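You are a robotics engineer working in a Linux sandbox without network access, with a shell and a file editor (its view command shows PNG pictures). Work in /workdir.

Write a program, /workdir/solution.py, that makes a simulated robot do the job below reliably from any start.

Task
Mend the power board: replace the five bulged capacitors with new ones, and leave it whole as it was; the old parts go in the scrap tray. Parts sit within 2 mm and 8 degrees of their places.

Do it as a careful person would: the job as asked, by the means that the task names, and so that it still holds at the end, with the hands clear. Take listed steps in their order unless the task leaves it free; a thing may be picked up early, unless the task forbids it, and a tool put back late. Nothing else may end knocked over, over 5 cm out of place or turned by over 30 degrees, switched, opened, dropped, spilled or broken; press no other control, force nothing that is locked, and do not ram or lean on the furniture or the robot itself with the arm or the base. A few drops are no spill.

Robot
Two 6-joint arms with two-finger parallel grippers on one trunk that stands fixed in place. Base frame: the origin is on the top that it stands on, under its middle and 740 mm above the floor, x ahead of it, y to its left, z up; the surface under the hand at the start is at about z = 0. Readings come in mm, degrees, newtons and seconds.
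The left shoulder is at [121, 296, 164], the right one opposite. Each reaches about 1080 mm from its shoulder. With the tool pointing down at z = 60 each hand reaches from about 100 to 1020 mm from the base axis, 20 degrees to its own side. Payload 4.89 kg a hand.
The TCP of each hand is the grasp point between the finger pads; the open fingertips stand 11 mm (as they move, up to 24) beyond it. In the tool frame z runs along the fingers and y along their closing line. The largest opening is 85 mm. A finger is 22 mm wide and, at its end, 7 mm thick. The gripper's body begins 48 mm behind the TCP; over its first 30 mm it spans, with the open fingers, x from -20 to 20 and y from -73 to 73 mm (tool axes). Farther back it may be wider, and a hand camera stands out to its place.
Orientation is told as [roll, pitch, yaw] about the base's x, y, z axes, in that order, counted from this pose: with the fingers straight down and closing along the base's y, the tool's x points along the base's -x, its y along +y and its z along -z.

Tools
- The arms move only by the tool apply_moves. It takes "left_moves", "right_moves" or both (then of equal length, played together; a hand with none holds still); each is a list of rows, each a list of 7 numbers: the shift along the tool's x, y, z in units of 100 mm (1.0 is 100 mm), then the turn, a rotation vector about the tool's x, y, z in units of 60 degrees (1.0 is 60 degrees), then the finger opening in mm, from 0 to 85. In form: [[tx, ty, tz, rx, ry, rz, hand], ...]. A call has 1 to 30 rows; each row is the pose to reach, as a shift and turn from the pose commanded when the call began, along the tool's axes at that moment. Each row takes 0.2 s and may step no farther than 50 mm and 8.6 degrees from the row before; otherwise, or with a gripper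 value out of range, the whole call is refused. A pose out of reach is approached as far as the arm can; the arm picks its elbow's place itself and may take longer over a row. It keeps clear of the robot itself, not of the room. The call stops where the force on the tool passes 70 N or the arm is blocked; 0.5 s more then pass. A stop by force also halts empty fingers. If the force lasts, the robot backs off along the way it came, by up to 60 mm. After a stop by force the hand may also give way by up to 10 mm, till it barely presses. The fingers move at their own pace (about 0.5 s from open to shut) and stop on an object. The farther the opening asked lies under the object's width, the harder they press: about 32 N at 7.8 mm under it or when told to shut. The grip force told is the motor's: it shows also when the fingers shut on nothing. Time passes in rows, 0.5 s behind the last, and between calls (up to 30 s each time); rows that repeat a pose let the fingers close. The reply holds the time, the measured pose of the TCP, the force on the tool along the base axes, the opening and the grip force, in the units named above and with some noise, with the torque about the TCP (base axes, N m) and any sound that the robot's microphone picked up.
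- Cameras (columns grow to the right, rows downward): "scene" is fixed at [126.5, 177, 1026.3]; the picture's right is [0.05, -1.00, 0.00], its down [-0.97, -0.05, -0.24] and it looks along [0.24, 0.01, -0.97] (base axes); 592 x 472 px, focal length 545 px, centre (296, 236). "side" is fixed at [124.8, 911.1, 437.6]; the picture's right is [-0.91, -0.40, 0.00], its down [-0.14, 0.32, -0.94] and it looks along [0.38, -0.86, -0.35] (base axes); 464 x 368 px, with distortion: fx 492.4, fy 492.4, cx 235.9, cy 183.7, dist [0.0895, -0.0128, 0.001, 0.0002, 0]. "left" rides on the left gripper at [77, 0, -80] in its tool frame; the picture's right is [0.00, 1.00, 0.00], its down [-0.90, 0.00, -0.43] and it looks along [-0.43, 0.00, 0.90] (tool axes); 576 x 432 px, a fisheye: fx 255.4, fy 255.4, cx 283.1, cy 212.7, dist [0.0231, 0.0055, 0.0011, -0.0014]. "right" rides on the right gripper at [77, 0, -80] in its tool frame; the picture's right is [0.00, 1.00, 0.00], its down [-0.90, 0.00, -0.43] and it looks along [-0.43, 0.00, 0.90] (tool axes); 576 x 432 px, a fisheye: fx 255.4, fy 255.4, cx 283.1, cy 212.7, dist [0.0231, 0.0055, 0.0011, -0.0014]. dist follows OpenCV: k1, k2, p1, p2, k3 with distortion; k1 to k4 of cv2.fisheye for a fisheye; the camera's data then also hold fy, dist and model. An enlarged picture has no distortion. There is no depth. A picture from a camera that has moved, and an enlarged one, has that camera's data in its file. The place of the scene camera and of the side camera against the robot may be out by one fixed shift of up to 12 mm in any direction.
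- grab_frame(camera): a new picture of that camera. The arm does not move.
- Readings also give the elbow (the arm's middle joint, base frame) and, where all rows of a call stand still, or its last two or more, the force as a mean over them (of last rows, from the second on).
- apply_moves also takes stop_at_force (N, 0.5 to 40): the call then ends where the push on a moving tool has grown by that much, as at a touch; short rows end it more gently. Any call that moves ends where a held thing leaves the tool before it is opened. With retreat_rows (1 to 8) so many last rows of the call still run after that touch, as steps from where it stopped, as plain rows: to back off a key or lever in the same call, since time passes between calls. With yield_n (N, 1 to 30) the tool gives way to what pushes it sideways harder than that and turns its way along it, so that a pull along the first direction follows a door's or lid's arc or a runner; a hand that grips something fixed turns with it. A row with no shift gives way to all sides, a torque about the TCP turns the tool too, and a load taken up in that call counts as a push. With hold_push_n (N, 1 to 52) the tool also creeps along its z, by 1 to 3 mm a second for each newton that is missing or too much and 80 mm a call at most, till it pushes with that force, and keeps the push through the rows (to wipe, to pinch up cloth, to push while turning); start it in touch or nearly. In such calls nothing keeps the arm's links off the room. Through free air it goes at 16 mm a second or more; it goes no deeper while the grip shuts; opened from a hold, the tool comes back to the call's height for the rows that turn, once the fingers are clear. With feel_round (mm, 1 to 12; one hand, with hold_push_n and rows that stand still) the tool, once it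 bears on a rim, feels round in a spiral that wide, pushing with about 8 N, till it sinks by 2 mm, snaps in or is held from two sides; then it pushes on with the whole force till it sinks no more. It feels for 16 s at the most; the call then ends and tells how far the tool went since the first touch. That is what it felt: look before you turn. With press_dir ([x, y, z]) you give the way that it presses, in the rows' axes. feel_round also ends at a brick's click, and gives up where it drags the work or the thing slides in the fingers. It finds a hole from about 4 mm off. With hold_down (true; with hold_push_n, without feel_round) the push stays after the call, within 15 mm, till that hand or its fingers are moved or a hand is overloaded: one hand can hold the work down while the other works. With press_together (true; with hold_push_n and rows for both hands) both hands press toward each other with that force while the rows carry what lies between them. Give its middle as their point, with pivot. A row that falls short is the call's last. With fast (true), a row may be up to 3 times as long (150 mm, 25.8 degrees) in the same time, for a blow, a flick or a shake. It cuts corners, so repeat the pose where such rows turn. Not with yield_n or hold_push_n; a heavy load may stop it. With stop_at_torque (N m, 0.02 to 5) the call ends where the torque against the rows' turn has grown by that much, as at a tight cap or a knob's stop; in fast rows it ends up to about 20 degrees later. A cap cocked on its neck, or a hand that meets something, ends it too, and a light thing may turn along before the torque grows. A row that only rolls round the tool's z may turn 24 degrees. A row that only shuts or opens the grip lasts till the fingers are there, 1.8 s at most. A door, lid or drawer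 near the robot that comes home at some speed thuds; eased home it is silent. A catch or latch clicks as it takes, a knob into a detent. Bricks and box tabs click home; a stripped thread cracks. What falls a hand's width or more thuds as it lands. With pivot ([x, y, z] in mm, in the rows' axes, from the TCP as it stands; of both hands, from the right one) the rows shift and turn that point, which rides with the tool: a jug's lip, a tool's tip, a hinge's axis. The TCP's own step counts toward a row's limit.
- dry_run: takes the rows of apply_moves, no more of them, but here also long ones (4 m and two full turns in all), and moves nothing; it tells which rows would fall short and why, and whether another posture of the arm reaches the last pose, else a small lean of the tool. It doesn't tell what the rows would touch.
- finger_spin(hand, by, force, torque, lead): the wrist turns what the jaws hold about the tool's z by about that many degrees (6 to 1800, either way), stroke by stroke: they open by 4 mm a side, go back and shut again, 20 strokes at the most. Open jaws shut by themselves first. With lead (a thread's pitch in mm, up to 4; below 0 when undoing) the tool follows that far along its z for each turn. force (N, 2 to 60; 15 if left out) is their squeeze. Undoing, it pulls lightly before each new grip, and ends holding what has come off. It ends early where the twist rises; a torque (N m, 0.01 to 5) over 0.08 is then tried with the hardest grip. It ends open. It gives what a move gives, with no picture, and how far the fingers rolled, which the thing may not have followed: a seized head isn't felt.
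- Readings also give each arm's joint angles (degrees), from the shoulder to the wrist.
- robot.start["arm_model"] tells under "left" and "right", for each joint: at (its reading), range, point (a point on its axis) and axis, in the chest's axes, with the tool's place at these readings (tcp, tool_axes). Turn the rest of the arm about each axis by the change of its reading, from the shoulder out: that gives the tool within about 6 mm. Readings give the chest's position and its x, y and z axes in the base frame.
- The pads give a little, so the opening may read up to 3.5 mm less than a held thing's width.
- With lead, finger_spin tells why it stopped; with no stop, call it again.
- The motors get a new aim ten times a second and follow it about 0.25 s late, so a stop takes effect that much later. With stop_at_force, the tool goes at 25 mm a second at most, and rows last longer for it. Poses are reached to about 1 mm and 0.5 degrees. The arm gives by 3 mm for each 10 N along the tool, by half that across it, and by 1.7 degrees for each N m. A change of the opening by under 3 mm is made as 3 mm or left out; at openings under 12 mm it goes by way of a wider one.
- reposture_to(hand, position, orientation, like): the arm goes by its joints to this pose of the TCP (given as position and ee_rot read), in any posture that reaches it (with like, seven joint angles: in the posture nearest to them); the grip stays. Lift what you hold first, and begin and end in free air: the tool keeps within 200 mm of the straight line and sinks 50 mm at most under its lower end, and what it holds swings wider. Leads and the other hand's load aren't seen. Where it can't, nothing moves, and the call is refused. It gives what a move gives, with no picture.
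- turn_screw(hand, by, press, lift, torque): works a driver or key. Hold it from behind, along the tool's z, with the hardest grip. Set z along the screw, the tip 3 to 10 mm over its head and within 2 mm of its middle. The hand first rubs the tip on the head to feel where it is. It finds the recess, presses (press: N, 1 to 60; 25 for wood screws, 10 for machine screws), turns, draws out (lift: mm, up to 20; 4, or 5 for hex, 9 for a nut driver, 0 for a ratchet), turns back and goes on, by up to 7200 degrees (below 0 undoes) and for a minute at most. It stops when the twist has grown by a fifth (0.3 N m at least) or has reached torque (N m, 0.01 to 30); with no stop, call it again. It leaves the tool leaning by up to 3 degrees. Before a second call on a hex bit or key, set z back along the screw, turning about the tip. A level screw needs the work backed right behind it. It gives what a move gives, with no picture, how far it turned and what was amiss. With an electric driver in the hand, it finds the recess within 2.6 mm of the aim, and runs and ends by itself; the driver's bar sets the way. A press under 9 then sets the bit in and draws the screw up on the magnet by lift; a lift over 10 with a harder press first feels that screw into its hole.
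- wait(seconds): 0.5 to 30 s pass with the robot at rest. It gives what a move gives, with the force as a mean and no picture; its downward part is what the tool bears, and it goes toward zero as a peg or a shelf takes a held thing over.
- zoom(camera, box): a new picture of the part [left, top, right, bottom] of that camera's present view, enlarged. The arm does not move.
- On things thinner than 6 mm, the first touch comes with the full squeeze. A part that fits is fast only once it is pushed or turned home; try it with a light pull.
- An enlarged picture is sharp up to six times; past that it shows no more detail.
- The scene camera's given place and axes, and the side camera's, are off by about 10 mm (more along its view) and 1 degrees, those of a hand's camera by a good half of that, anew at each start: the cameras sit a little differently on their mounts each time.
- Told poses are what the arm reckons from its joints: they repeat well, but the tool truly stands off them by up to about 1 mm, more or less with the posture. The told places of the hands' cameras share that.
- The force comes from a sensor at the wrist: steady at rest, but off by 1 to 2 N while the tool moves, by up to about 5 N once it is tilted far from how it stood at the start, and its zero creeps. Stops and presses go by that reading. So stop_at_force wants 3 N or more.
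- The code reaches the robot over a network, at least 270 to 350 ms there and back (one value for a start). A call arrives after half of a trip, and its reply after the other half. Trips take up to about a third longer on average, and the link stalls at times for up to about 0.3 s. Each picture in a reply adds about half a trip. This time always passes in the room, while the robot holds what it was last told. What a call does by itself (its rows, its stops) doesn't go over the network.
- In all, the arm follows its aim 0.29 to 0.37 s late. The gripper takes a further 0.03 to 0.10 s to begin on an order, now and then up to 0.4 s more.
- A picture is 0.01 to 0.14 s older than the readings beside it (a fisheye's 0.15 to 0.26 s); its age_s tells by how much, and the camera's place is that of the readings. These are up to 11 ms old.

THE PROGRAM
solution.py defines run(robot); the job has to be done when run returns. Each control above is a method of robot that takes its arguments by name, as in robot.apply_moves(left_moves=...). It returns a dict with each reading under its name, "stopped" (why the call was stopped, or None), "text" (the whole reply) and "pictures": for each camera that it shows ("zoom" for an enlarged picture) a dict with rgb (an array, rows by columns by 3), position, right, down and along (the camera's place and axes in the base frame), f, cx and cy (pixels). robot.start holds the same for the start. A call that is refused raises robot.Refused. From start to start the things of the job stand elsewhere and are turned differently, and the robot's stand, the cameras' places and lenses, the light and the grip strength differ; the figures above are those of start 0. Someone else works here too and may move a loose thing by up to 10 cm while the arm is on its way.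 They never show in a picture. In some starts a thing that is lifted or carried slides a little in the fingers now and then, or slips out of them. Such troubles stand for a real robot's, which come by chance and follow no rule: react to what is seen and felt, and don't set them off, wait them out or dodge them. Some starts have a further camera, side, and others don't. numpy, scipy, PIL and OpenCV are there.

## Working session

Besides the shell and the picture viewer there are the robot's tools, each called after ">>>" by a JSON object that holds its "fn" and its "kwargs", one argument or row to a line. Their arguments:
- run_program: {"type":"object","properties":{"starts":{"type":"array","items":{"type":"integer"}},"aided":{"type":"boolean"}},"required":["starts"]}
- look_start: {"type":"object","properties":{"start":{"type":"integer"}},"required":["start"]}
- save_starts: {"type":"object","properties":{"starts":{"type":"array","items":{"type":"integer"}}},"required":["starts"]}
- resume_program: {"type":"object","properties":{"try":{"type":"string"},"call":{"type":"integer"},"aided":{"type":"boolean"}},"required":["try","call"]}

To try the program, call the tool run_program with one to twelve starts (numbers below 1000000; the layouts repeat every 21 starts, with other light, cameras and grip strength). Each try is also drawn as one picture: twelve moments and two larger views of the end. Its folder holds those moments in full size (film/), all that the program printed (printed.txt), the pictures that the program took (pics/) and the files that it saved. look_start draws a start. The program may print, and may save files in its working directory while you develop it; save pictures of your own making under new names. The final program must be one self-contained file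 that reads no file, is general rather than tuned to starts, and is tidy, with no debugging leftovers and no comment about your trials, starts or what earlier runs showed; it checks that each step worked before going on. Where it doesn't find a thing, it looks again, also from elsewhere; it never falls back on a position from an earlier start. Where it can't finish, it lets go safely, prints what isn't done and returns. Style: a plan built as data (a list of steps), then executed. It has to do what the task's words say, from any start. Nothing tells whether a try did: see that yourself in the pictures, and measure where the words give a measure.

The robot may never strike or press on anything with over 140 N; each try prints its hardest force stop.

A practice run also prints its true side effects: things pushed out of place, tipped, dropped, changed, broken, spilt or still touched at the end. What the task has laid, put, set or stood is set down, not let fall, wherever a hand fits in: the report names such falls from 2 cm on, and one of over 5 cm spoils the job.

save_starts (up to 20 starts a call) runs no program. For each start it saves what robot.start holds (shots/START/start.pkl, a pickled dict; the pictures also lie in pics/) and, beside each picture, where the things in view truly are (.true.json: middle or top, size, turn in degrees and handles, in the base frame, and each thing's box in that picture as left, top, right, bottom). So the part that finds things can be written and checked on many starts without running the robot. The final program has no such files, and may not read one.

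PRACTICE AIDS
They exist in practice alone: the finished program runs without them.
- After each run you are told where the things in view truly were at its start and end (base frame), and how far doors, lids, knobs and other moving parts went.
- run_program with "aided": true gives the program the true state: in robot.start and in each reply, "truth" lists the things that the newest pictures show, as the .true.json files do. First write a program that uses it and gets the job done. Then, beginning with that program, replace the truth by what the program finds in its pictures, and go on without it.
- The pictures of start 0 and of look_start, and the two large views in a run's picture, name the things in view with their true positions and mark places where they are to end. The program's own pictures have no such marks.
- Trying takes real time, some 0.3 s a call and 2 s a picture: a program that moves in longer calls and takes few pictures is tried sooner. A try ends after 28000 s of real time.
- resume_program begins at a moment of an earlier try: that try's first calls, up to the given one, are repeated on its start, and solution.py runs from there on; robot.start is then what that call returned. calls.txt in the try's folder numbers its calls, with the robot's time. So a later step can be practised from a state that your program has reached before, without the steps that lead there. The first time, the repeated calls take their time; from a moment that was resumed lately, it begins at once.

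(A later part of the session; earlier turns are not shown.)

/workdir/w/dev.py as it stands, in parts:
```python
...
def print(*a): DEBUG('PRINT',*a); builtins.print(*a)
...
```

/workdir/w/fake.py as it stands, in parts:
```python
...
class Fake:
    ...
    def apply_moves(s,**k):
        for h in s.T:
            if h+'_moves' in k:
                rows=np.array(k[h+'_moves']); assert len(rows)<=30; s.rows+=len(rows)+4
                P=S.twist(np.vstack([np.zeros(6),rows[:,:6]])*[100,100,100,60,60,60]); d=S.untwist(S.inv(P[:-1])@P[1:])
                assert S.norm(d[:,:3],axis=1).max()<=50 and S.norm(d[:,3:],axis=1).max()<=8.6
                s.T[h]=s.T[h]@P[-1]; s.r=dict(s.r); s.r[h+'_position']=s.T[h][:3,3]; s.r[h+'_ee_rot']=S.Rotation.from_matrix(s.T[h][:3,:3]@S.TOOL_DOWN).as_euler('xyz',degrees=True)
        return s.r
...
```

>>> {"fn": "run_program", "kwargs": {
  "starts": [21,22,26,33,31,39,41,7],
  "aided": true
}}

```text
start 21: the program ran to its end; ended at 928 s after 473 calls; force stops 0; side effects: none; picture: runs/027_start21/film.png
truly, at the start (base frame, mm): new capacitor middle [509.0, 140.0, 15.0], turned 70.0 degrees; new capacitor middle [456.0, 261.0, 19.0], turned -14.0 degrees; new capacitor middle [434.0, 331.0, 15.0], turned 39.0 degrees; new capacitor middle [300.0, 370.0, 11.0], turned -112.0 degrees; new capacitor middle [365.0, 376.0, 11.0], turned -41.0 degrees; bulged capacitor middle [382.0, 58.0, 35.0], turned -90.0 degrees; bulged capacitor middle [322.0, 58.0, 35.0], turned -90.0 degrees; bulged capacitor middle [390.0, -2.0, 30.0], turned -90.0 degrees; bulged capacitor middle [342.0, -2.0, 30.0], turned -90.0 degrees; bulged capacitor middle [312.0, -48.0, 30.0], turned -90.0 degrees; scrap top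 [350.0, -186.0, 8.0], turned -90.0 degrees; recap leaflet middle [637.0, 44.0, 133.0], turned -91.0 degrees; microfibre cloth middle [335.0, 512.0, 15.0], its own corners [[419.0, 480.0, 9.0], [357.0, 535.0, 1.0], [215.0, 560.0, 1.0], [357.0, 409.0, 1.0]], 26% lying open; power board middle [350.0, 36.0, 37.0], turned -90.0 degrees; recap kit mat middle [350.0, 36.0, 6.0], turned -90.0 degrees; scrap tray middle [350.0, -186.0, 17.0], turned -90.0 degrees
truly, at the end (base frame, mm): new capacitor middle [323.0, 59.0, 35.0], turned -90.0 degrees; new capacitor middle [383.0, 59.0, 35.0], turned -90.0 degrees; new capacitor middle [343.0, -1.0, 30.0], turned -90.0 degrees; new capacitor middle [313.0, -47.0, 30.0], turned -90.0 degrees; new capacitor middle [391.0, -1.0, 30.0], turned -90.0 degrees; bulged capacitor middle [349.0, -216.0, 23.0], turned -120.0 degrees; bulged capacitor middle [403.0, -199.0, 23.0], turned 30.0 degrees; bulged capacitor middle [304.0, -162.0, 19.0], turned -90.0 degrees; bulged capacitor middle [362.0, -146.0, 19.0], turned -120.0 degrees; bulged capacitor middle [291.0, -209.0, 19.0], turned -150.0 degrees; scrap top [351.0, -185.0, 8.0], turned -90.0 degrees; power board middle [351.0, 37.0, 37.0], turned -90.0 degrees; recap kit mat middle [351.0, 37.0, 6.0], turned -90.0 degrees; recap leaflet middle [637.0, 44.0, 133.0], turned -91.0 degrees; scrap tray middle [351.0, -185.0, 17.0], turned -90.0 degrees
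fit a new C4: a part is not where it was
All five capacitors are replaced.
END clock 927.4 cpu 105 calls 473 pics 104

start 22: the program ran to its end; ended at 917 s after 460 calls; force stops 0; side effects: none; picture: runs/027_start22/film.png
truly, at the start (base frame, mm): new capacitor middle [514.0, 155.0, 15.0], turned 55.0 degrees; new capacitor middle [482.0, 290.0, 19.0], turned -89.0 degrees; new capacitor middle [419.0, 190.0, 18.0], turned 180.0 degrees; new capacitor middle [259.0, 207.0, 15.0], turned 92.0 degrees; new capacitor middle [347.0, 247.0, 24.0], turned 0.0 degrees; bulged capacitor middle [382.0, 8.0, 35.0], turned -90.0 degrees; bulged capacitor middle [322.0, 8.0, 35.0], turned -90.0 degrees; bulged capacitor middle [390.0, -52.0, 30.0], turned -90.0 degrees; bulged capacitor middle [342.0, -52.0, 30.0], turned -90.0 degrees; bulged capacitor middle [312.0, -98.0, 30.0], turned -90.0 degrees; scrap top [350.0, -236.0, 8.0], turned -90.0 degrees; recap leaflet middle [634.0, 2.0, 133.0], turned -92.0 degrees; microfibre cloth middle [335.0, 462.0, 15.0], its own corners [[419.0, 430.0, 9.0], [357.0, 485.0, 1.0], [215.0, 510.0, 1.0], [357.0, 359.0, 1.0]], 26% lying open; scrap tray middle [350.0, -236.0, 17.0], turned -90.0 degrees; power board middle [350.0, -14.0, 37.0], turned -90.0 degrees; recap kit mat middle [350.0, -14.0, 6.0], turned -90.0 degrees
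truly, at the end (base frame, mm): new capacitor middle [322.0, 9.0, 35.0], turned -90.0 degrees; new capacitor middle [382.0, 9.0, 35.0], turned -90.0 degrees; new capacitor middle [342.0, -51.0, 30.0], turned -90.0 degrees; new capacitor middle [312.0, -97.0, 30.0], turned -90.0 degrees; new capacitor middle [390.0, -51.0, 30.0], turned -90.0 degrees; bulged capacitor middle [392.0, -272.0, 23.0], turned -180.0 degrees; bulged capacitor middle [359.0, -233.0, 23.0], turned -180.0 degrees; bulged capacitor middle [290.0, -258.0, 19.0], turned -150.0 degrees; bulged capacitor middle [300.0, -198.0, 19.0], turned 60.0 degrees; bulged capacitor middle [411.0, -210.0, 19.0], turned 17.0 degrees; scrap top [350.0, -236.0, 8.0], turned -90.0 degrees; power board middle [350.0, -13.0, 37.0], turned -90.0 degrees; recap kit mat middle [350.0, -14.0, 6.0], turned -90.0 degrees; recap leaflet middle [634.0, 2.0, 133.0], turned -92.0 degrees; scrap tray middle [350.0, -236.0, 17.0], turned -90.0 degrees
All five capacitors are replaced.
END clock 916.7 cpu 95 calls 460 pics 99

start 26: the program ran to its end; ended at 868 s after 451 calls; force stops 0; side effects: none; picture: runs/027_start26/film.png
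truly, at the start (base frame, mm): new capacitor middle [462.0, 247.0, 19.0], turned 74.0 degrees; new capacitor middle [251.0, 223.0, 19.0], turned -21.0 degrees; new capacitor middle [509.0, 308.0, 11.0], turned 112.0 degrees; new capacitor middle [235.0, 431.0, 11.0], turned -22.0 degrees; new capacitor middle [264.0, 344.0, 20.0], turned 170.0 degrees; bulged capacitor middle [382.0, 108.0, 35.0], turned -90.0 degrees; bulged capacitor middle [322.0, 108.0, 35.0], turned -90.0 degrees; bulged capacitor middle [390.0, 48.0, 30.0], turned -90.0 degrees; bulged capacitor middle [342.0, 48.0, 30.0], turned -90.0 degrees; bulged capacitor middle [312.0, 2.0, 30.0], turned -90.0 degrees; scrap top [350.0, -136.0, 8.0], turned -90.0 degrees; recap leaflet middle [627.0, 45.0, 133.0], turned -92.0 degrees; power board middle [350.0, 86.0, 37.0], turned -90.0 degrees; recap kit mat middle [350.0, 86.0, 6.0], turned -90.0 degrees; scrap tray middle [350.0, -136.0, 17.0], turned -90.0 degrees; microfibre cloth middle [335.0, 562.0, 15.0], its own corners [[419.0, 530.0, 9.0], [357.0, 585.0, 1.0], [215.0, 610.0, 1.0], [357.0, 459.0, 1.0]], 26% lying open
truly, at the end (base frame, mm): new capacitor middle [323.0, 109.0, 35.0], turned -90.0 degrees; new capacitor middle [383.0, 109.0, 35.0], turned -90.0 degrees; new capacitor middle [343.0, 49.0, 30.0], turned -90.0 degrees; new capacitor middle [313.0, 3.0, 30.0], turned -90.0 degrees; new capacitor middle [391.0, 49.0, 30.0], turned -90.0 degrees; bulged capacitor middle [289.0, -161.0, 23.0], turned 90.0 degrees; bulged capacitor middle [364.0, -129.0, 23.0], turned 60.0 degrees; bulged capacitor middle [348.0, -174.0, 19.0], turned -60.0 degrees; bulged capacitor middle [398.0, -96.0, 19.0], turned -120.0 degrees; bulged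 capacitor middle [290.0, -108.0, 19.0], turned -150.0 degrees; scrap top [351.0, -135.0, 8.0], turned -90.0 degrees; power board middle [351.0, 87.0, 37.0], turned -90.0 degrees; recap kit mat middle [351.0, 87.0, 6.0], turned -90.0 degrees; scrap tray middle [351.0, -135.0, 17.0], turned -90.0 degrees; recap leaflet middle [627.0, 45.0, 133.0], turned -92.0 degrees
All five capacitors are replaced.
END clock 868.3 cpu 99 calls 451 pics 99

start 33: the program ran to its end; ended at 1055 s after 540 calls; force stops 0; side effects: none; picture: runs/027_start33/film.png
truly, at the start (base frame, mm): new capacitor middle [510.0, -109.0, 15.0], turned 19.0 degrees; new capacitor middle [293.0, 102.0, 25.0], turned -111.0 degrees; new capacitor middle [404.0, 244.0, 15.0], turned 92.0 degrees; new capacitor middle [240.0, 295.0, 11.0], turned -111.0 degrees; new capacitor middle [227.0, 252.0, 15.0], turned 36.0 degrees; bulged capacitor middle [382.0, -42.0, 35.0], turned -90.0 degrees; bulged capacitor middle [322.0, -42.0, 35.0], turned -90.0 degrees; bulged capacitor middle [390.0, -102.0, 30.0], turned -90.0 degrees; bulged capacitor middle [342.0, -102.0, 30.0], turned -90.0 degrees; bulged capacitor middle [312.0, -148.0, 30.0], turned -90.0 degrees; scrap top [350.0, -286.0, 8.0], turned -90.0 degrees; recap leaflet middle [625.0, -64.0, 133.0], turned -90.0 degrees; power board middle [350.0, -64.0, 37.0], turned -90.0 degrees; microfibre cloth middle [335.0, 412.0, 15.0], its own corners [[419.0, 380.0, 9.0], [357.0, 435.0, 1.0], [215.0, 460.0, 1.0], [356.0, 309.0, 1.0]], 26% lying open; scrap tray middle [350.0, -286.0, 17.0], turned -90.0 degrees; recap kit mat middle [350.0, -64.0, 6.0], turned -90.0 degrees
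truly, at the end (base frame, mm): new capacitor middle [323.0, -41.0, 35.0], turned -90.0 degrees; new capacitor middle [383.0, -41.0, 35.0], turned -90.0 degrees; new capacitor middle [392.0, -101.0, 30.0], turned -90.0 degrees; new capacitor middle [314.0, -147.0, 30.0], turned -90.0 degrees; new capacitor middle [343.0, -101.0, 30.0], turned -90.0 degrees; bulged capacitor middle [352.0, -307.0, 23.0], turned 0.0 degrees; bulged capacitor middle [390.0, -275.0, 23.0], turned -119.0 degrees; bulged capacitor middle [291.0, -266.0, 19.0], turned -30.0 degrees; bulged capacitor middle [291.0, -309.0, 19.0], turned -150.0 degrees; bulged capacitor middle [417.0, -310.0, 19.0], turned 150.0 degrees; scrap top [351.0, -285.0, 8.0], turned -90.0 degrees; power board middle [351.0, -63.0, 37.0], turned -90.0 degrees; recap kit mat middle [351.0, -63.0, 6.0], turned -90.0 degrees; recap leaflet middle [626.0, -64.0, 133.0], turned -90.0 degrees; scrap tray middle [351.0, -285.0, 17.0], turned -90.0 degrees; microfibre cloth middle [335.0, 412.0, 15.0], its own corners [[419.0, 380.0, 9.0], [357.0, 435.0, 1.0], [215.0, 460.0, 1.0], [356.0, 309.0, 1.0]], 26% lying open
fit a new C2: the fingers met something on their way down
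fit a new C2: the part slipped out of the fingers
fit a new C4: a part is not where it was
All five capacitors are replaced.
END clock 1054.7 cpu 115 calls 540 pics 127

start 31: the program ran to its end; ended at 864 s after 440 calls; force stops 0; side effects: none; picture: runs/027_start31/film.png
truly, at the start (base frame, mm): new capacitor middle [509.0, 220.0, 15.0], turned -51.0 degrees; new capacitor middle [511.0, 280.0, 15.0], turned -113.0 degrees; new capacitor middle [226.0, 292.0, 15.0], turned 75.0 degrees; new capacitor middle [325.0, 200.0, 15.0], turned -170.0 degrees; new capacitor middle [316.0, 259.0, 20.0], turned -15.0 degrees; bulged capacitor middle [382.0, 8.0, 35.0], turned -90.0 degrees; bulged capacitor middle [322.0, 8.0, 35.0], turned -90.0 degrees; bulged capacitor middle [390.0, -52.0, 30.0], turned -90.0 degrees; bulged capacitor middle [342.0, -52.0, 30.0], turned -90.0 degrees; bulged capacitor middle [312.0, -98.0, 30.0], turned -90.0 degrees; scrap top [350.0, -236.0, 8.0], turned -90.0 degrees; recap leaflet middle [639.0, 10.0, 133.0], turned -90.0 degrees; scrap tray middle [350.0, -236.0, 17.0], turned -90.0 degrees; microfibre cloth middle [335.0, 462.0, 15.0], its own corners [[419.0, 430.0, 9.0], [357.0, 485.0, 1.0], [215.0, 510.0, 1.0], [357.0, 359.0, 1.0]], 26% lying open; power board middle [350.0, -14.0, 37.0], turned -90.0 degrees; recap kit mat middle [350.0, -14.0, 6.0], turned -90.0 degrees
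truly, at the end (base frame, mm): new capacitor middle [383.0, 9.0, 35.0], turned -90.0 degrees; new capacitor middle [323.0, 9.0, 35.0], turned -90.0 degrees; new capacitor middle [313.0, -97.0, 30.0], turned -90.0 degrees; new capacitor middle [342.0, -51.0, 30.0], turned -90.0 degrees; new capacitor middle [391.0, -51.0, 30.0], turned -90.0 degrees; bulged capacitor middle [328.0, -236.0, 23.0], turned 30.0 degrees; bulged capacitor middle [374.0, -247.0, 23.0], turned -180.0 degrees; bulged capacitor middle [299.0, -199.0, 19.0], turned -120.0 degrees; bulged capacitor middle [408.0, -212.0, 19.0], turned -90.0 degrees; bulged capacitor middle [290.0, -272.0, 19.0], turned 120.0 degrees; scrap top [350.0, -236.0, 8.0], turned -90.0 degrees; power board middle [351.0, -13.0, 37.0], turned -90.0 degrees; recap kit mat middle [350.0, -14.0, 6.0], turned -90.0 degrees; recap leaflet middle [639.0, 10.0, 133.0], turned -90.0 degrees; scrap tray middle [350.0, -236.0, 17.0], turned -90.0 degrees
put the old C5 in the tray: the part has shifted in the fingers
All five capacitors are replaced.
END clock 863.7 cpu 98 calls 440 pics 94

start 39: the program ran to its end; ended at 914 s after 444 calls; force stops 0; side effects: none; picture: runs/027_start39/film.png
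truly, at the start (base frame, mm): new capacitor middle [380.0, 252.0, 19.0], turned -33.0 degrees; new capacitor middle [224.0, -41.0, 19.0], turned -159.0 degrees; new capacitor middle [364.0, 331.0, 15.0], turned -4.0 degrees; new capacitor middle [291.0, 410.0, 11.0], turned -140.0 degrees; new capacitor middle [376.0, 387.0, 11.0], turned 16.0 degrees; bulged capacitor middle [382.0, 58.0, 35.0], turned -90.0 degrees; bulged capacitor middle [322.0, 58.0, 35.0], turned -90.0 degrees; bulged capacitor middle [390.0, -2.0, 30.0], turned -90.0 degrees; bulged capacitor middle [342.0, -2.0, 30.0], turned -90.0 degrees; bulged capacitor middle [312.0, -48.0, 30.0], turned -90.0 degrees; scrap top [350.0, -186.0, 8.0], turned -90.0 degrees; recap leaflet middle [614.0, 5.0, 133.0], turned -93.0 degrees; microfibre cloth middle [335.0, 512.0, 15.0], its own corners [[419.0, 480.0, 9.0], [357.0, 535.0, 1.0], [215.0, 560.0, 1.0], [357.0, 409.0, 1.0]], 26% lying open; power board middle [350.0, 36.0, 37.0], turned -90.0 degrees; recap kit mat middle [350.0, 36.0, 6.0], turned -90.0 degrees; scrap tray middle [350.0, -186.0, 17.0], turned -90.0 degrees
truly, at the end (base frame, mm): new capacitor middle [322.0, 59.0, 35.0], turned -90.0 degrees; new capacitor middle [382.0, 59.0, 35.0], turned -90.0 degrees; new capacitor middle [391.0, -1.0, 30.0], turned -90.0 degrees; new capacitor middle [313.0, -47.0, 30.0], turned -90.0 degrees; new capacitor middle [343.0, -1.0, 30.0], turned -90.0 degrees; bulged capacitor middle [339.0, -199.0, 23.0], turned -149.0 degrees; bulged capacitor middle [388.0, -158.0, 23.0], turned 90.0 degrees; bulged capacitor middle [405.0, -207.0, 19.0], turned 31.0 degrees; bulged capacitor middle [299.0, -151.0, 19.0], turned -121.0 degrees;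 bulged capacitor middle [288.0, -223.0, 19.0], turned -60.0 degrees; scrap top [350.0, -186.0, 8.0], turned -90.0 degrees; power board middle [350.0, 37.0, 37.0], turned -90.0 degrees; recap kit mat middle [350.0, 37.0, 6.0], turned -90.0 degrees; recap leaflet middle [614.0, 5.0, 133.0], turned -93.0 degrees; scrap tray middle [350.0, -186.0, 17.0], turned -90.0 degrees
fit a new C4: the part slipped out of the fingers
All five capacitors are replaced.
END clock 914.3 cpu 86 calls 444 pics 95

start 41: the program ran to its end; ended at 1244 s after 644 calls; force stops 0; side effects: none; picture: runs/027_start41/film.png
truly, at the start (base frame, mm): new capacitor middle [463.0, 261.0, 19.0], turned 87.0 degrees; new capacitor middle [440.0, 384.0, 19.0], turned 77.0 degrees; new capacitor middle [251.0, 273.0, 15.0], turned 142.0 degrees; new capacitor middle [251.0, 384.0, 15.0], turned -117.0 degrees; new capacitor middle [289.0, 447.0, 11.0], turned 89.0 degrees; bulged capacitor middle [382.0, 108.0, 35.0], turned -90.0 degrees; bulged capacitor middle [322.0, 108.0, 35.0], turned -90.0 degrees; bulged capacitor middle [390.0, 48.0, 30.0], turned -90.0 degrees; bulged capacitor middle [342.0, 48.0, 30.0], turned -90.0 degrees; bulged capacitor middle [312.0, 2.0, 30.0], turned -90.0 degrees; scrap top [350.0, -136.0, 8.0], turned -90.0 degrees; microfibre cloth middle [335.0, 562.0, 15.0], its own corners [[419.0, 530.0, 9.0], [357.0, 585.0, 1.0], [215.0, 610.0, 1.0], [357.0, 459.0, 1.0]], 26% lying open; power board middle [350.0, 86.0, 37.0], turned -90.0 degrees; recap kit mat middle [350.0, 86.0, 6.0], turned -90.0 degrees; recap leaflet middle [615.0, 105.0, 133.0], turned -89.0 degrees; scrap tray middle [350.0, -136.0, 17.0], turned -90.0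 degrees
truly, at the end (base frame, mm): new capacitor middle [323.0, 109.0, 35.0], turned -90.0 degrees; new capacitor middle [383.0, 109.0, 35.0], turned -90.0 degrees; new capacitor middle [391.0, 49.0, 30.0], turned -90.0 degrees; new capacitor middle [343.0, 49.0, 30.0], turned -90.0 degrees; new capacitor middle [314.0, 3.0, 30.0], turned -90.0 degrees; bulged capacitor middle [331.0, -112.0, 23.0], turned 90.0 degrees; bulged capacitor middle [374.0, -146.0, 23.0], turned -120.0 degrees; bulged capacitor middle [373.0, -100.0, 19.0], turned -120.0 degrees; bulged capacitor middle [312.0, -172.0, 19.0], turned -60.0 degrees; bulged capacitor middle [286.0, -112.0, 19.0], turned -150.0 degrees; scrap top [351.0, -135.0, 8.0], turned -90.0 degrees; power board middle [351.0, 87.0, 37.0], turned -90.0 degrees; recap kit mat middle [351.0, 87.0, 6.0], turned -90.0 degrees; scrap tray middle [351.0, -135.0, 17.0], turned -90.0 degrees; recap leaflet middle [615.0, 105.0, 133.0], turned -89.0 degrees
fit a new C1: the part did not snap in
fit a new C1: the pins did not find their holes
fit a new C2: the part met something on its way down
fit a new C2: the part met something on its way down
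All five capacitors are replaced.
END clock 1243.4 cpu 145 calls 644 pics 156

start 7: the program ran to its end; ended at 798 s after 407 calls; force stops 0; side effects: none; picture: runs/027_start7/film.png
truly, at the start (base frame, mm): new capacitor middle [454.0, 188.0, 19.0], turned -6.0 degrees; new capacitor middle [187.0, 202.0, 15.0], turned -19.0 degrees; new capacitor middle [409.0, 374.0, 11.0], turned 128.0 degrees; new capacitor middle [259.0, 325.0, 15.0], turned -118.0 degrees; new capacitor middle [324.0, 351.0, 15.0], turned 165.0 degrees; bulged capacitor middle [382.0, 58.0, 35.0], turned -90.0 degrees; bulged capacitor middle [322.0, 58.0, 35.0], turned -90.0 degrees; bulged capacitor middle [390.0, -2.0, 30.0], turned -90.0 degrees; bulged capacitor middle [342.0, -2.0, 30.0], turned -90.0 degrees; bulged capacitor middle [312.0, -48.0, 30.0], turned -90.0 degrees; scrap top [350.0, -186.0, 8.0], turned -90.0 degrees; recap leaflet middle [619.0, -60.0, 133.0], turned -91.0 degrees; power board middle [350.0, 36.0, 37.0], turned -90.0 degrees; scrap tray middle [350.0, -186.0, 17.0], turned -90.0 degrees; recap kit mat middle [350.0, 36.0, 6.0], turned -90.0 degrees; microfibre cloth middle [335.0, 512.0, 15.0], its own corners [[419.0, 480.0, 9.0], [357.0, 535.0, 1.0], [215.0, 560.0, 1.0], [357.0, 409.0, 1.0]], 26% lying open
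truly, at the end (base frame, mm): new capacitor middle [323.0, 59.0, 35.0], turned -90.0 degrees; new capacitor middle [383.0, 59.0, 35.0], turned -90.0 degrees; new capacitor middle [313.0, -47.0, 30.0], turned -90.0 degrees; new capacitor middle [343.0, -1.0, 30.0], turned -90.0 degrees; new capacitor middle [391.0, -1.0, 30.0], turned -90.0 degrees; bulged capacitor middle [386.0, -210.0, 23.0], turned -89.0 degrees; bulged capacitor middle [345.0, -162.0, 23.0], turned -150.0 degrees; bulged capacitor middle [303.0, -212.0, 19.0], turned -150.0 degrees; bulged capacitor middle [399.0, -143.0, 19.0], turned -119.0 degrees; bulged capacitor middle [289.0, -161.0, 19.0], turned -150.0 degrees; scrap top [351.0, -185.0, 8.0], turned -90.0 degrees; power board middle [351.0, 37.0, 37.0], turned -90.0 degrees; recap kit mat middle [351.0, 37.0, 6.0], turned -90.0 degrees; scrap tray middle [351.0, -185.0, 17.0], turned -90.0 degrees; recap leaflet middle [619.0, -60.0, 133.0], turned -91.0 degrees
All five capacitors are replaced.
END clock 798.3 cpu 80 calls 407 pics 87
```

```bash
cd /workdir; grep -h leaflet runs/027_*/log.txt | cut -c1-80 | awk '{printf "%s | ", $0; if (NR%3==0) print ""}' | sed -e 's/ \+/ /g; s/leaflet//g' | head -10; for s in 41 22 33; do echo == $s; grep -E "PRINT|press|hover|draw True" runs/027_start$s/log.txt | sed -e 's/ \+/ /g; s/{} //; s/\[\]//' | cut -c1-130; done
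```

```text
[ 14 c7 p0]  [631.33 113.44 0. ] -90.43 0.56 | [ 19 c10 p1]  [632.05 45.93 0. ] -90.69 0.92 | [ 37 c22 p5]  [638.79 47.06 -0. ] -90.77 0.90 | 
[ 14 c7 p0]  [629.03 -92.19 0. ] -91.42 0.57 | [ 19 c10 p1]  [630.56 -1.93 0. ] -91.53 0.91 | [ 37 c22 p5]  [634.32 1.76 0. ] -91.58 0.90 | 
[ 12 c6 p0]  [633.99 39.92 0. ] -92.45 0.74 | [ 17 c9 p1]  [635.72 42.91 0. ] -92.75 0.94 | [ 35 c21 p5]  [628.12 43.9 0. ] -92.13 0.95 | 
[ 15 c7 p0]  [642.96 46.12 0. ] -89.58 0.61 | [ 19 c10 p1]  [640.18 9.8 0. ] -89.61 0.92 | [ 38 c22 p5]  [638.77 10.62 0. ] -89.96 0.94 | 
[ 16 c7 p0]  [628.22 -65.51 0. ] -89.85 0.74 | [ 21 c10 p1]  [628.42 -63.78 0. ] -90.02 0.87 | [ 39 c22 p5]  [626.58 -66.2 0. ] -89.80 0.88 | 
[ 512 c263 p63]  [626.93 -62.03 0. ] -89.87 0.74 | [ 517 c266 p64]  [627.44 -66.59 0. ] -89.80 0.89 | [ 535 c278 p68]  [627.26 -66.25 0. ] -90.22 0.88 | 
[ 13 c6 p0]  [621.25 38. 0. ] -93.96 0.60 | [ 18 c9 p1]  [621.33 7.08 0. ] -93.68 0.93 | [ 36 c21 p5]  [612.48 0.13 0. ] -93.01 0.93 | 
[ 11 c6 p0]  [615.48 101.21 0. ] -88.65 0.83 | [ 15 c9 p1]  [624.54 100.67 0. ] -88.63 0.96 | [ 33 c21 p5]  [614.62 103.34 0. ] -88.51 0.94 | 
[ 506 c258 p63]  [611.49 213.6 0. ] -88.71 0.61 | [ 511 c261 p64]  [615.25 103.42 0. ] -88.54 0.93 | [ 529 c273 p68]  [614.76 103.15 0. ] -89.06 0.94 | 
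[ 716 c383 p97]  [614.83 102.47 0. ] -88.93 0.79 | [ 720 c386 p98]  [615.05 103.73 0. ] -88.85 0.91 | [ 739 c398 p102]  [615.01 103.24 0. ] -88.53 0.91 | 
== 41
[ 390 c201 p50] hover [-0.51 -0.33 7.96 0.07 -0.05 -0.12]
[ 393 c202 p50] press 12 [ 0.03 -0.33 -3.46 0.07 0.05 0.02] [-1.7, -1.9, 11.0] 
[ 407 c203 p50] press 12 {'feel_round': 3} [ 0.83 -6.73 -0.77 -7.63 0.64 0.26] [0.3, 0.6, 1.2] ['h: [-6.4, 0.6, -2.6]']
[ 411 c204 p50] press 19 [ 0.93 -6.43 -0.57 -7.33 0.53 0.36] [-5.4, -3.7, 19.5] 
[ 423 c210 p50] press 30 [-2.2 3.5 -1.13 -0.5 -0.69 -0.09] [-2.3, -12.8, 29.6] 
[ 426 c212 p50] PRINT fit a new C1: the part did not snap in
[ 476 c243 p60] hover [-0.01 0.07 7.76 0.14 -0.01 0.17]
[ 480 c244 p60] press 12 [ 0. -0.27 -3.86 0.24 0.01 -0.28] [-1.6, -2.3, 10.5] 
[ 487 c245 p60] press 12 {'feel_round': 3} [-4.51 -2.36 -4.29 -1.56 0.81 -0.16] [1.0, 0.1, 1.7] ['h: [-2.2, -4.8, 0.4]']
[ 487 c245 p60] PRINT fit a new C1: the pins did not find their holes
[ 633 c341 p91] hover [-0.24 0.53 8.61 0.03 -0.12 0.02]
[ 637 c342 p91] press 12 [ 0.09 -0.83 -3.5 0.43 0.12 -0.02] [-4.5, -1.4, 11.3] 
[ 650 c343 p91] press 12 {'feel_round': 3} [ 0.32 -6.81 -0.58 -7.37 1.12 0.15] [1.1, 0.2, 1.6] [': [-6.4, -0.1, -2.8]']
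[ 653 c344 p91] press 19 [ 0.42 -6.31 -0.28 -6.97 1.02 0.14] [-4.6, -2.7, 19.4] 
[ 664 c350 p91] press 30 [-0.58 2.3 0.54 0. -0.5 -0.06] heard: snap [-5.7, -8.8, 29.0] 
[ 692 c367 p94] PRINT fit a new C2: the part met something on its way down
[ 701 c373 p95] PRINT fit a new C2: the part met something on its way down
[ 869 c471 p124] hover [ 0.13 -0.02 7.69 -0.06 -0.11 -0.01]
[ 873 c472 p124] press 12 [ 0.56 -0.18 -3.89 0.24 0.11 0.01] [-3.8, -2.2, 11.3] 
[ 886 c473 p124] press 12 {'feel_round': 3} [-1.59 -4.01 0.1 -4.46 2.41 0.21] heard: snap [0.8, 0.8, 1.3] [': [-3.8, -2.4, -3.8]']
[ 897 c479 p124] press 30 [ 0.67 0.49 0.81 -0.1 -0.4 -0.03] [-4.2, -5.3, 29.7] 
[ 970 c514 p132] hover [-0.31 0.26 8.01 -0.17 0.27 0.15]
[ 974 c515 p132] press 12 [-0.72 0.23 -3.7 -0.13 -0.43 -0.15] [0.8, -2.1, 10.3] 
[ 982 c516 p132] press 12 {'feel_round': 3} [ 0.35 0.41 -2.11 0.17 -0.43 -0.25] [-0.4, -0.9, 1.9] ['h: [-0.8, 0.2, -1.4]']
[ 985 c517 p132] press 19 [-0.15 0.31 0.9 0.17 -0.33 -0.25] heard: snap [-2.6, -3.2, 18.9] 
[ 996 c523 p132] press 30 [-0.24 0.45 0.5 -0.1 0.4 -0.1 ] [-3.9, -3.3, 29.7] 
[ 1091 c572 p143] hover [-0.84 -0.34 8.37 -0.09 0.1 -0.03]
[ 1095 c573 p143] press 12 [-1.13 0.2 -3.66 0.01 0. 0.03] [-1.3, -2.2, 12.2] 
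[ 1112 c574 p143] press 12 {'feel_round': 3} [ 0.49 -0.19 -0.38 -0.39 -0.5 -0.17] [1.1, -3.4, 12.8] [': [-1.7, -0.3, -3.4]']
[ 1115 c575 p143] press 19 [ 0.11 -0.09 2.03 -0.29 -0.3 -0.17] heard: snap [-0.1, -4.8, 18.4] 
[ 1127 c581 p143] press 30 [-1.24 0.78 0.53 0.1 0.1 0. ] [-2.0, -6.5, 28.6] 
[ 1217 c630 p154] hover [ 0.22 -0.38 7.64 0.05 -0.05 0.06]
[ 1220 c631 p154] press 12 [-0.91 0.29 -2.13 0.15 -0.16 -0.06] [0.1, -3.1, 12.5] 
[ 1224 c632 p154] press 19 [-0.79 0.59 0.67 0.15 -0.06 -0.06] heard: snap [-0.7, -4.7, 19.0] 
[ 1235 c638 p154] press 30 [-0.08 0.36 0.59 0. 0.3 -0. ] [-4.8, -5.6, 30.0] 
[ 1243 c644 p155] PRINT All five capacitors are replaced.
[ 1243 c644 p155] PRINT END clock 1243.40 cpu 145 calls 644 pics 156
== 22
[ 435 c233 p58] hover [-0.19 -0.09 7.96 -0.09 0.03 -0.21]
[ 438 c234 p58] press 12 [ 0.11 0.85 -1.76 -0.29 -0.13 0.21] [0.2, -1.7, 11.3] 
[ 442 c235 p58] press 19 [ 0.33 1.15 1.04 -0.49 0.07 0.21] heard: snap [1.5, -3.1, 17.1] 
[ 453 c241 p58] press 30 [ 0.59 0.6 0.39 -0.1 0.2 -0.1 ] [-6.2, -3.0, 29.7] 
[ 546 c289 p69] hover [-0.17 -0.28 8.18 -0.18 0.23 -0.15]
[ 550 c290 p69] press 12 [ 0.44 0.97 -3.39 -0.48 -0.23 0.15] [1.0, -1.9, 10.3] 
[ 566 c291 p69] press 12 {'feel_round': 3} [-1.4 2.11 1.09 0.81 0.29 1.25] heard: snap [-0.1, 0.9, 1.4] ['h: [1.2, -1.7, -4.3]']
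[ 576 c297 p69] press 30 [ 1.68 0.22 0.44 -0.2 -0. 0. ] [-4.5, 0.3, 30.0] 
[ 597 c308 p71] draw True -0.40
[ 621 c319 p72] draw True -2.70
[ 682 c347 p78] hover [-0.21 -0.41 7.4 0.11 -0.08 0.23]
[ 685 c348 p78] press 12 [-0.6 0.04 -3.29 -0.29 -0.02 -0.23] [-0.5, -1.8, 10.0] 
[ 695 c349 p78] press 12 {'feel_round': 3} [ 0.37 -0.56 0.49 -0.89 -0.32 -0.14] heard: snap [0.5, 0.0, -1.8] [': [-1.0, -0.4, -3.9
[ 706 c355 p78] press 30 [-0.19 0.46 0.12 0. 0.4 0.01] [-6.3, -4.8, 28.8] 
[ 768 c388 p86] hover [ 0.04 0.12 8.5 0.1 0.04 -0.15]
[ 771 c389 p86] press 12 [-0.64 0.3 -1.9 0.1 -0.24 0.15] [0.5, -2.2, 10.6] 
[ 774 c390 p86] press 19 [-0.56 0.2 0.8 0.1 -0.24 0.15] heard: snap [-1.3, -3.3, 19.6] 
[ 786 c396 p86] press 30 [-0.92 -0.06 0.13 0.1 -0. -0.1 ] [-5.8, -4.8, 29.6] 
[ 880 c445 p97] hover [-0.97 -0.21 7.11 0.11 -0.01 0.04]
[ 883 c446 p97] press 12 [-1.29 0.63 -4.21 0.11 -0.09 -0.04] [-0.9, -1.5, 11.2] 
[ 894 c447 p97] press 12 {'feel_round': 3} [ 1.12 0.73 -1.81 0.51 -1.09 -0.03] [-0.1, -1.1, 1.2] ['h: [-2.1, 0.4, -2.3]']
[ 898 c448 p97] press 19 [ 0.33 0.74 0.89 0.41 -1.29 0.07] heard: snap [-1.6, -3.9, 19.4] 
[ 908 c454 p97] press 30 [-0.15 0.62 0.09 0.1 0.6 -0.11] [-8.6, -4.2, 29.5] 
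[ 917 c460 p98] PRINT All five capacitors are replaced.
[ 917 c460 p98] PRINT END clock 916.70 cpu 95 calls 460 pics 99
== 33
[ 388 c203 p52] hover [-0.31 0.01 8.16 0.18 0.14 -0.08]
[ 391 c204 p52] press 12 [ 0.05 0.09 -4.25 0.18 -0.14 0.08] [-2.2, -2.3, 11.2] 
[ 406 c205 p52] press 12 {'feel_round': 3} [ 0.96 -2.13 -0.56 -2.53 0.41 1.99] [-0.9, 0.1, 1.0] ['h: [-2.1, 0.8, -3.7]']
[ 410 c206 p52] press 19 [ 0.75 -1.84 1.14 -2.53 0.41 1.99] [-3.7, -3.7, 18.3] 
[ 422 c212 p52] press 30 [-1.56 1.54 0.34 -0.1 -0.9 -0.05] heard: snap [-5.1, -11.0, 30.0] 
[ 434 c221 p54] PRINT fit a new C2: the fingers met something on their way down
[ 504 c259 p62] PRINT fit a new C2: the part slipped out of the fingers
[ 681 c356 p90] hover [ 0.05 -0.41 8.46 -0.04 0.26 0.21]
[ 684 c357 p90] press 12 [ 0.22 -0.32 -4.25 0.06 -0.36 -0.21] [-2.4, -2.6, 11.8] 
[ 694 c358 p90] press 12 {'feel_round': 3} [-0.94 -3.22 -0.25 -3.54 1.53 0.14] heard: snap [1.3, -0.8, 0.9] [': [-3.0, -1.4, -4.2]
[ 705 c364 p90] press 30 [-0.25 0.58 0.59 0. -0.5 -0.03] [-4.8, -8.2, 29.5] 
[ 770 c397 p98] hover [-0.17 0.23 8.31 0.23 0.14 -0.18]
[ 773 c398 p98] press 12 [-0.75 0.14 -3.8 0.23 -0.14 0.17] [-2.3, -2.0, 13.3] 
[ 786 c399 p98] press 12 {'feel_round': 3} [ 0.47 -3.07 -0.01 -4.95 -2.37 0.77] heard: snap [0.1, -0.4, 0.7] [': [-1.4, -3.3, -3.6
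[ 797 c405 p98] press 30 [-1.22 1.02 0.39 -0. 0.41 -0.06] [-4.8, -3.8, 29.2] 
[ 809 c413 p100] PRINT fit a new C4: a part is not where it was
[ 916 c469 p114] hover [-0.32 0.27 7.55 0.07 -0. -0.03]
[ 919 c470 p114] press 12 [-0.51 -0.05 -1.86 0.07 -0.2 0.03] [0.5, -1.4, 11.3] 
[ 923 c471 p114] press 19 [-0.42 -0.16 0.74 0.07 -0.2 0.03] heard: snap [-0.5, -2.2, 18.9] 
[ 935 c477 p114] press 30 [-0.56 0.35 0.61 0.1 0.2 0. ] [-6.2, -5.3, 30.7] 
[ 1020 c525 p125] hover [-0.55 0.01 8.09 0.1 0.07 -0.06]
[ 1023 c526 p125] press 12 [-0.75 0.01 -3.88 0.1 -0.17 0.06] [0.4, -1.0, 11.5] 
[ 1030 c527 p125] press 12 {'feel_round': 3} [-0.25 0.52 -2.38 0.8 -0.57 0.07] [1.5, -1.3, 1.1] ['h: [-0.5, 0.5, -1.4]']
[ 1034 c528 p125] press 19 [-0.62 0.51 0.72 0.7 -0.47 0.06] heard: snap [-4.2, -4.0, 16.8] 
[ 1046 c534 p125] press 30 [-0.45 -0.04 0.46 -0.2 0.5 -0.01] [-7.1, -1.1, 31.7] 
[ 1055 c540 p126] PRINT All five capacitors are replaced.
[ 1055 c540 p126] PRINT END clock 1054.70 cpu 115 calls 540 pics 127
```

```bash
cd /workdir; cat > solution.py <<'E'
import numpy as np
from scipy.spatial.transform import Rotation
def run(robot):
    L=open('log.txt','w')
    def mv(rows,**k): return robot.apply_moves(right_moves=[[a/100,b/100,c/100,0,0,0,0] for a,b,c in rows],**k)
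    r=mv([(0,0,0)]*2); p0=np.array(r['right_position'])
    A=Rotation.from_euler('xyz',r['right_ee_rot'],degrees=True).as_matrix()@np.diag([-1,1,-1])
    loc=lambda r:(A.T@(np.array(r['right_position'])-p0)).round(1)
    for F,x,y in [(6,x,0) for x in (-4,-3,-2,-1,0,1,2,3,4)]+[(6,0,y) for y in (-4,-3,-2,-1,1,2,3,4)]+[(21,0,4),(21,4,0),(21,0,-3),(21,2,0),(21,1,0)]:
        c=loc(r); r=mv([(0,0,-c[2])]*2)
        for _ in range(2): r=mv([np.array((x,y,0))-loc(r)]*2)
        h=loc(r); r=mv([(0,0,0)]*12,hold_push_n=F)
        s=[l for l in r['text'].splitlines() if 'heard' in l]
        print(F,(x,y),'hover',h,'->',loc(r),'F',(A.T@r['right_force']).round(0),s or '',file=L,flush=True)
        if s: break
E
```

```text
(no output)
```

>>> {"fn": "resume_program", "kwargs": {
  "try": "027_start22",
  "call": 233
}}

```text
start 22: the program ran to its end; ended at 600 s after 89 calls; force stops 0; side effects: rc new1 is still touched; picture: runs/028_start22/film.png
truly, at the start (base frame, mm): new capacitor middle [514.0, 155.0, 15.0], turned 55.0 degrees; new capacitor middle [482.0, 290.0, 19.0], turned -89.0 degrees; new capacitor middle [419.0, 190.0, 18.0], turned 180.0 degrees; new capacitor middle [259.0, 207.0, 15.0], turned 92.0 degrees; new capacitor middle [347.0, 247.0, 24.0], turned 0.0 degrees; bulged capacitor middle [382.0, 8.0, 35.0], turned -90.0 degrees; bulged capacitor middle [322.0, 8.0, 35.0], turned -90.0 degrees; bulged capacitor middle [390.0, -52.0, 30.0], turned -90.0 degrees; bulged capacitor middle [342.0, -52.0, 30.0], turned -90.0 degrees; bulged capacitor middle [312.0, -98.0, 30.0], turned -90.0 degrees; scrap top [350.0, -236.0, 8.0], turned -90.0 degrees; recap leaflet middle [634.0, 2.0, 133.0], turned -92.0 degrees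; microfibre cloth middle [335.0, 462.0, 15.0], its own corners [[419.0, 430.0, 9.0], [357.0, 485.0, 1.0], [215.0, 510.0, 1.0], [357.0, 359.0, 1.0]], 26% lying open; scrap tray middle [350.0, -236.0, 17.0], turned -90.0 degrees; power board middle [350.0, -14.0, 37.0], turned -90.0 degrees; recap kit mat middle [350.0, -14.0, 6.0], turned -90.0 degrees
truly, at the end (base frame, mm): new capacitor middle [514.0, 155.0, 15.0], turned 55.0 degrees; new capacitor middle [380.0, 9.0, 41.0], turned -90.0 degrees; new capacitor middle [420.0, 193.0, 18.0], turned -180.0 degrees; new capacitor middle [259.0, 207.0, 15.0], turned 63.0 degrees; new capacitor middle [347.0, 247.0, 23.0], turned 0.0 degrees; bulged capacitor middle [392.0, -272.0, 23.0], turned -180.0 degrees; bulged capacitor middle [359.0, -233.0, 23.0], turned -180.0 degrees; bulged capacitor middle [290.0, -258.0, 19.0], turned -150.0 degrees; bulged capacitor middle [300.0, -198.0, 19.0], turned 61.0 degrees; bulged capacitor middle [411.0, -210.0, 19.0], turned 27.0 degrees; scrap top [350.0, -236.0, 8.0], turned -90.0 degrees; power board middle [350.0, -13.0, 37.0], turned -90.0 degrees; recap kit mat middle [350.0, -14.0, 5.0], turned -90.0 degrees; recap leaflet middle [634.0, 2.0, 133.0], turned -92.0 degrees; scrap tray middle [350.0, -236.0, 17.0], turned -90.0 degrees
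```

```bash
cd /workdir; cat $(ls -d runs/*_start22 | tail -1)/log.txt
```

```text
6 (-4, 0) hover [-4.   0.1  0.2] -> [-4.  -0.4  3.2] F [-1. -2. -5.] 
6 (-3, 0) hover [-3.   0.2 -0.5] -> [-2.9  0.3  3.2] F [-1. -1. -5.] 
6 (-2, 0) hover [-2.1 -0.7 -0.2] -> [-2.1 -0.5  3.2] F [-1. -1. -5.] 
6 (-1, 0) hover [-1.  -0.4 -0.3] -> [-1.1 -0.4  3.3] F [-1. -1. -5.] 
6 (0, 0) hover [0.  0.8 0.8] -> [0.5 1.2 4.1] F [-0.  2. -5.] 
6 (1, 0) hover [1.2 0.2 0.4] -> [1.3 1.1 3.6] F [-1.  2. -5.] 
6 (2, 0) hover [ 2.3 -0.1 -0.1] -> [ 1.6 -0.5  3.4] F [-1. -1. -6.] 
6 (3, 0) hover [ 2.5 -0.2  0.7] -> [ 2.4 -0.2  3.3] F [-1. -1. -6.] 
6 (4, 0) hover [ 4.1 -0.3 -0.1] -> [ 4.2 -0.3  3.3] F [-2. -2. -6.] 
6 (0, -4) hover [ 0.8 -4.6  0.2] -> [ 0.8 -4.7  3.4] F [-1. -2. -8.] 
6 (0, -3) hover [-0.3 -3.5  0. ] -> [-0.3 -3.6  3.4] F [-1. -1. -5.] 
6 (0, -2) hover [-0.2 -1.7  0.1] -> [-0.5 -2.5  3.5] F [-1. -1. -5.] 
6 (0, -1) hover [ 0.7 -1.2  0.6] -> [ 0.5 -1.2  3.5] F [-1. -1. -5.] 
6 (0, 1) hover [-0.6  1.7 -0.1] -> [-0.3  1.5  4.1] F [-1. -1. -5.] 
6 (0, 2) hover [0.9 1.3 0.4] -> [0.7 1.4 4. ] F [-0. -1. -6.] 
6 (0, 3) hover [-0.4  2.3  0.5] -> [0.4 1.8 4.1] F [ 1. -4. -6.] 
6 (0, 4) hover [-0.4  4.  -0.3] -> [-0.4  3.6  3.4] F [-1. -1. -6.] 
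21 (0, 4) hover [-0.4  4.7 -0.3] -> [-0.3  4.9  3.9] F [ -3.  -2. -18.] 
21 (4, 0) hover [ 4.2 -0.3 -0.4] -> [ 4.1 -0.2  4. ] F [ -4.  -4. -21.] 
21 (0, -3) hover [-0.  -3.4 -0.1] -> [ 0.  -3.3  4.3] F [ -4.  -4. -19.] 
21 (2, 0) hover [ 2.2 -0.6  0.3] -> [ 2.1 -0.5  4.6] F [ -4.  -4. -21.] 
21 (1, 0) hover [ 0.9 -0.5  0.4] -> [ 0.9 -0.   5.3] F [ -4.  -4. -21.] 
```

```bash
cd /workdir; for s in 22 23 26 27 32 34; do echo "== $s $(grep -m1 adjust runs/020_start$s/log.txt | sed -e 's/ \+/ /g' | cut -d']' -f3)"; grep -B6 -E "\] press \[" runs/020_start$s/log.txt | grep -E "socket|held|press" | sed -e 's/^\[[^]]*\]//; s/ \+/ /g; s/<new//; s/ sc .*//; s/heard.*//' | head -12 | paste - - - - | cut -c1-200; done
```

```text
== 22  [-0.24 0.22 1.34 -0.35 0.39 0.14
 socket C1 [-0.9 0.4 0. ] 0.89	 held  large [ 0.3 0.7 24.2] tilt 179.2 hd -30	 held  large [ 0.3 0.7 24.3] tilt 179.2 hd -40	 stopped: it sank and bears again, or is held from two sides; the commanded
 press [ 0.52 -1.85 -0.77 0.35 -0.02 -0.55] 	 socket C2 [-0.84 0.1 0. ] 0.90	 held  large [ 0.3 0.6 24.3] tilt 179.9 hd 135	 held  large [ 0.4 0.6 24.3] tilt 179.8 hd 165
 stopped: it sank and bears again, or is held from two sides; the commanded pose	 press [ 0.17 -1.33 -0.74 -0.46 -0.26 -0.2 ] 	 socket C3 [ 0.41 -0.28 0. ] 0.86	 held  small [-1.1 0.3 20.6] tilt 179.8
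== 23  [-3.74 -1.68 3.59 -0.24 -0.02 0.06
 socket C1 [-0.35 0.38 0. ] 0.90	 held  large [ 0.4 0.8 24.4] tilt 179.8 hd -178	 held  large [ 0.4 0.8 24.4] tilt 179.7 hd 178	 stopped: it sank and bears again, or is held from two sides; the comman
 press [-2.16 -0.24 -0.73 -0.07 0.27 -0.05] 	 socket C2 [-0.34 0.3 0. ] 0.90	 held  large [ 0.7 0.7 23.9] tilt 179.5 hd 143	 held  large [ 0.8 0.7 23.9] tilt 179.5 hd 144
 stopped: it sank and bears again, or is held from two sides; the commanded pose	 press [-2.65 -0.06 -0.87 0.01 -0.37 -0.2 ] 	 socket C3 [ 0.01 -0.03 -0. ] 0.85	 held  small [-0.4 0.6 18.1] tilt 179.7
== 26  [-0.39 -3.33 -4.14 0.25 0.36 -0.26
 socket C1 [0.04 0. 0. ] 0.91	 held  large [-0.6 -0.6 23.7] tilt 179.6 hd 148	 held  large [-0.6 -0.6 23.8] tilt 179.6 hd 148	 stopped: it sank and bears again, or is held from two sides; the commande
 press [ 0.26 1.19 -0.59 -0.27 -0.14 -0.11] 	 socket C2 [-0.19 0.34 -0. ] 0.90	 held  large [-0.2 -0.7 23.7] tilt 179.7 hd 66	 held  large [-0.2 -0.6 23.6] tilt 179.8 hd 71
 stopped: it sank and bears again, or is held from two sides; the commanded pose	 press [-0.17 0.99 -0.47 -0.17 -0.02 -0.25] 	 socket C3 [-0.1 -0.36 0. ] 0.79	 held  small [-0.6 -0.6 19.2] tilt 179.2 
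== 27  [ 1.57 0.21 -7.31 -0.21 -0.2 0.19
 socket C1 [-0.18 -0.06 -0. ] 0.91	 held  large [-0.1 -0.9 24.1] tilt 179.6 hd 15	 held  large [-0.2 -0.9 24.4] tilt 179.8 hd 38	 stopped: it sank and bears again, or is held from two sides; the comma
 press [ 1.62 0.14 -0.65 0.36 -0.16 0.06] 	 socket C2 [-0.1 -0.02 -0. ] 0.92	 held  large [ 0.6 -0.9 25. ] tilt 179.6 hd 180	 held  large [ 0.6 -0.9 25. ] tilt 179.5 hd -174
 stopped: it sank and bears again, or is held from two sides; the commanded pose	 press [ 1.42 0.38 -0.9 -0.16 -0.86 -0.14] 	 socket C3 [ 0.05 -0.11 -0. ] 0.86	 held  small [ 1.1 -0.9 19.2] tilt 179.1
== 32  [ 6.06 -0.9 -2.55 -0.07 0.17 -0.36
 socket C1 [ 0.33 -0.09 -0. ] 0.91	 held  large [ 0.9 0.5 25. ] tilt 179.7 hd -63	 held  large [ 0.9 0.5 25.1] tilt 179.6 hd -86	 stopped: it sank and bears again, or is held from two sides; the comma
 press [ 0.63 -1.44 -0.8 -0.07 -0.19 0.4 ] 	 socket C2 [ 0.23 0.39 -0. ] 0.92	 held  large [ 0.3 0.5 24.5] tilt 180.0 hd -23	 held  large [ 0.3 0.5 24.5] tilt 179.9 hd 31
 stopped: it sank and bears again, or is held from two sides; the commanded pose	 press [ 0.55 -1.41 -0.75 -0.28 0.25 0.47] 	 socket C3 [-0.35 0.06 0. ] 0.85	 held  small [ 1.6 0.4 19.8] tilt 179.3 hd
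== 34  [ 0.49 5.66 0.44 -0.14 -0.44 0.4 
 socket C1 [-0.29 0.55 0. ] 0.85	 held  large [ 0.5 0.7 24.3] tilt 179.5 hd -151	 held  large [ 0.4 0.7 24.5] tilt 179.5 hd -145	 stopped: it sank and bears again, or is held from two sides; the comma
 press [-2.06 -0.44 -0.2 0.63 0.55 0.05] 	 socket C2 [0.05 0.36 0. ] 0.89	 held  large [-1.2 0.6 23. ] tilt 179.6 hd -98	 held  large [-1.2 0.6 23. ] tilt 179.5 hd -97
 stopped: it sank and bears again, or is held from two sides; the commanded pose	 press [-1.78 0.46 -0.58 -0.2 0.12 -0.06] 	 socket C3 [-0.01 0.1 0. ] 0.85	 held  small [-2.2 0.7 19.1] tilt 179.5 hd -
```

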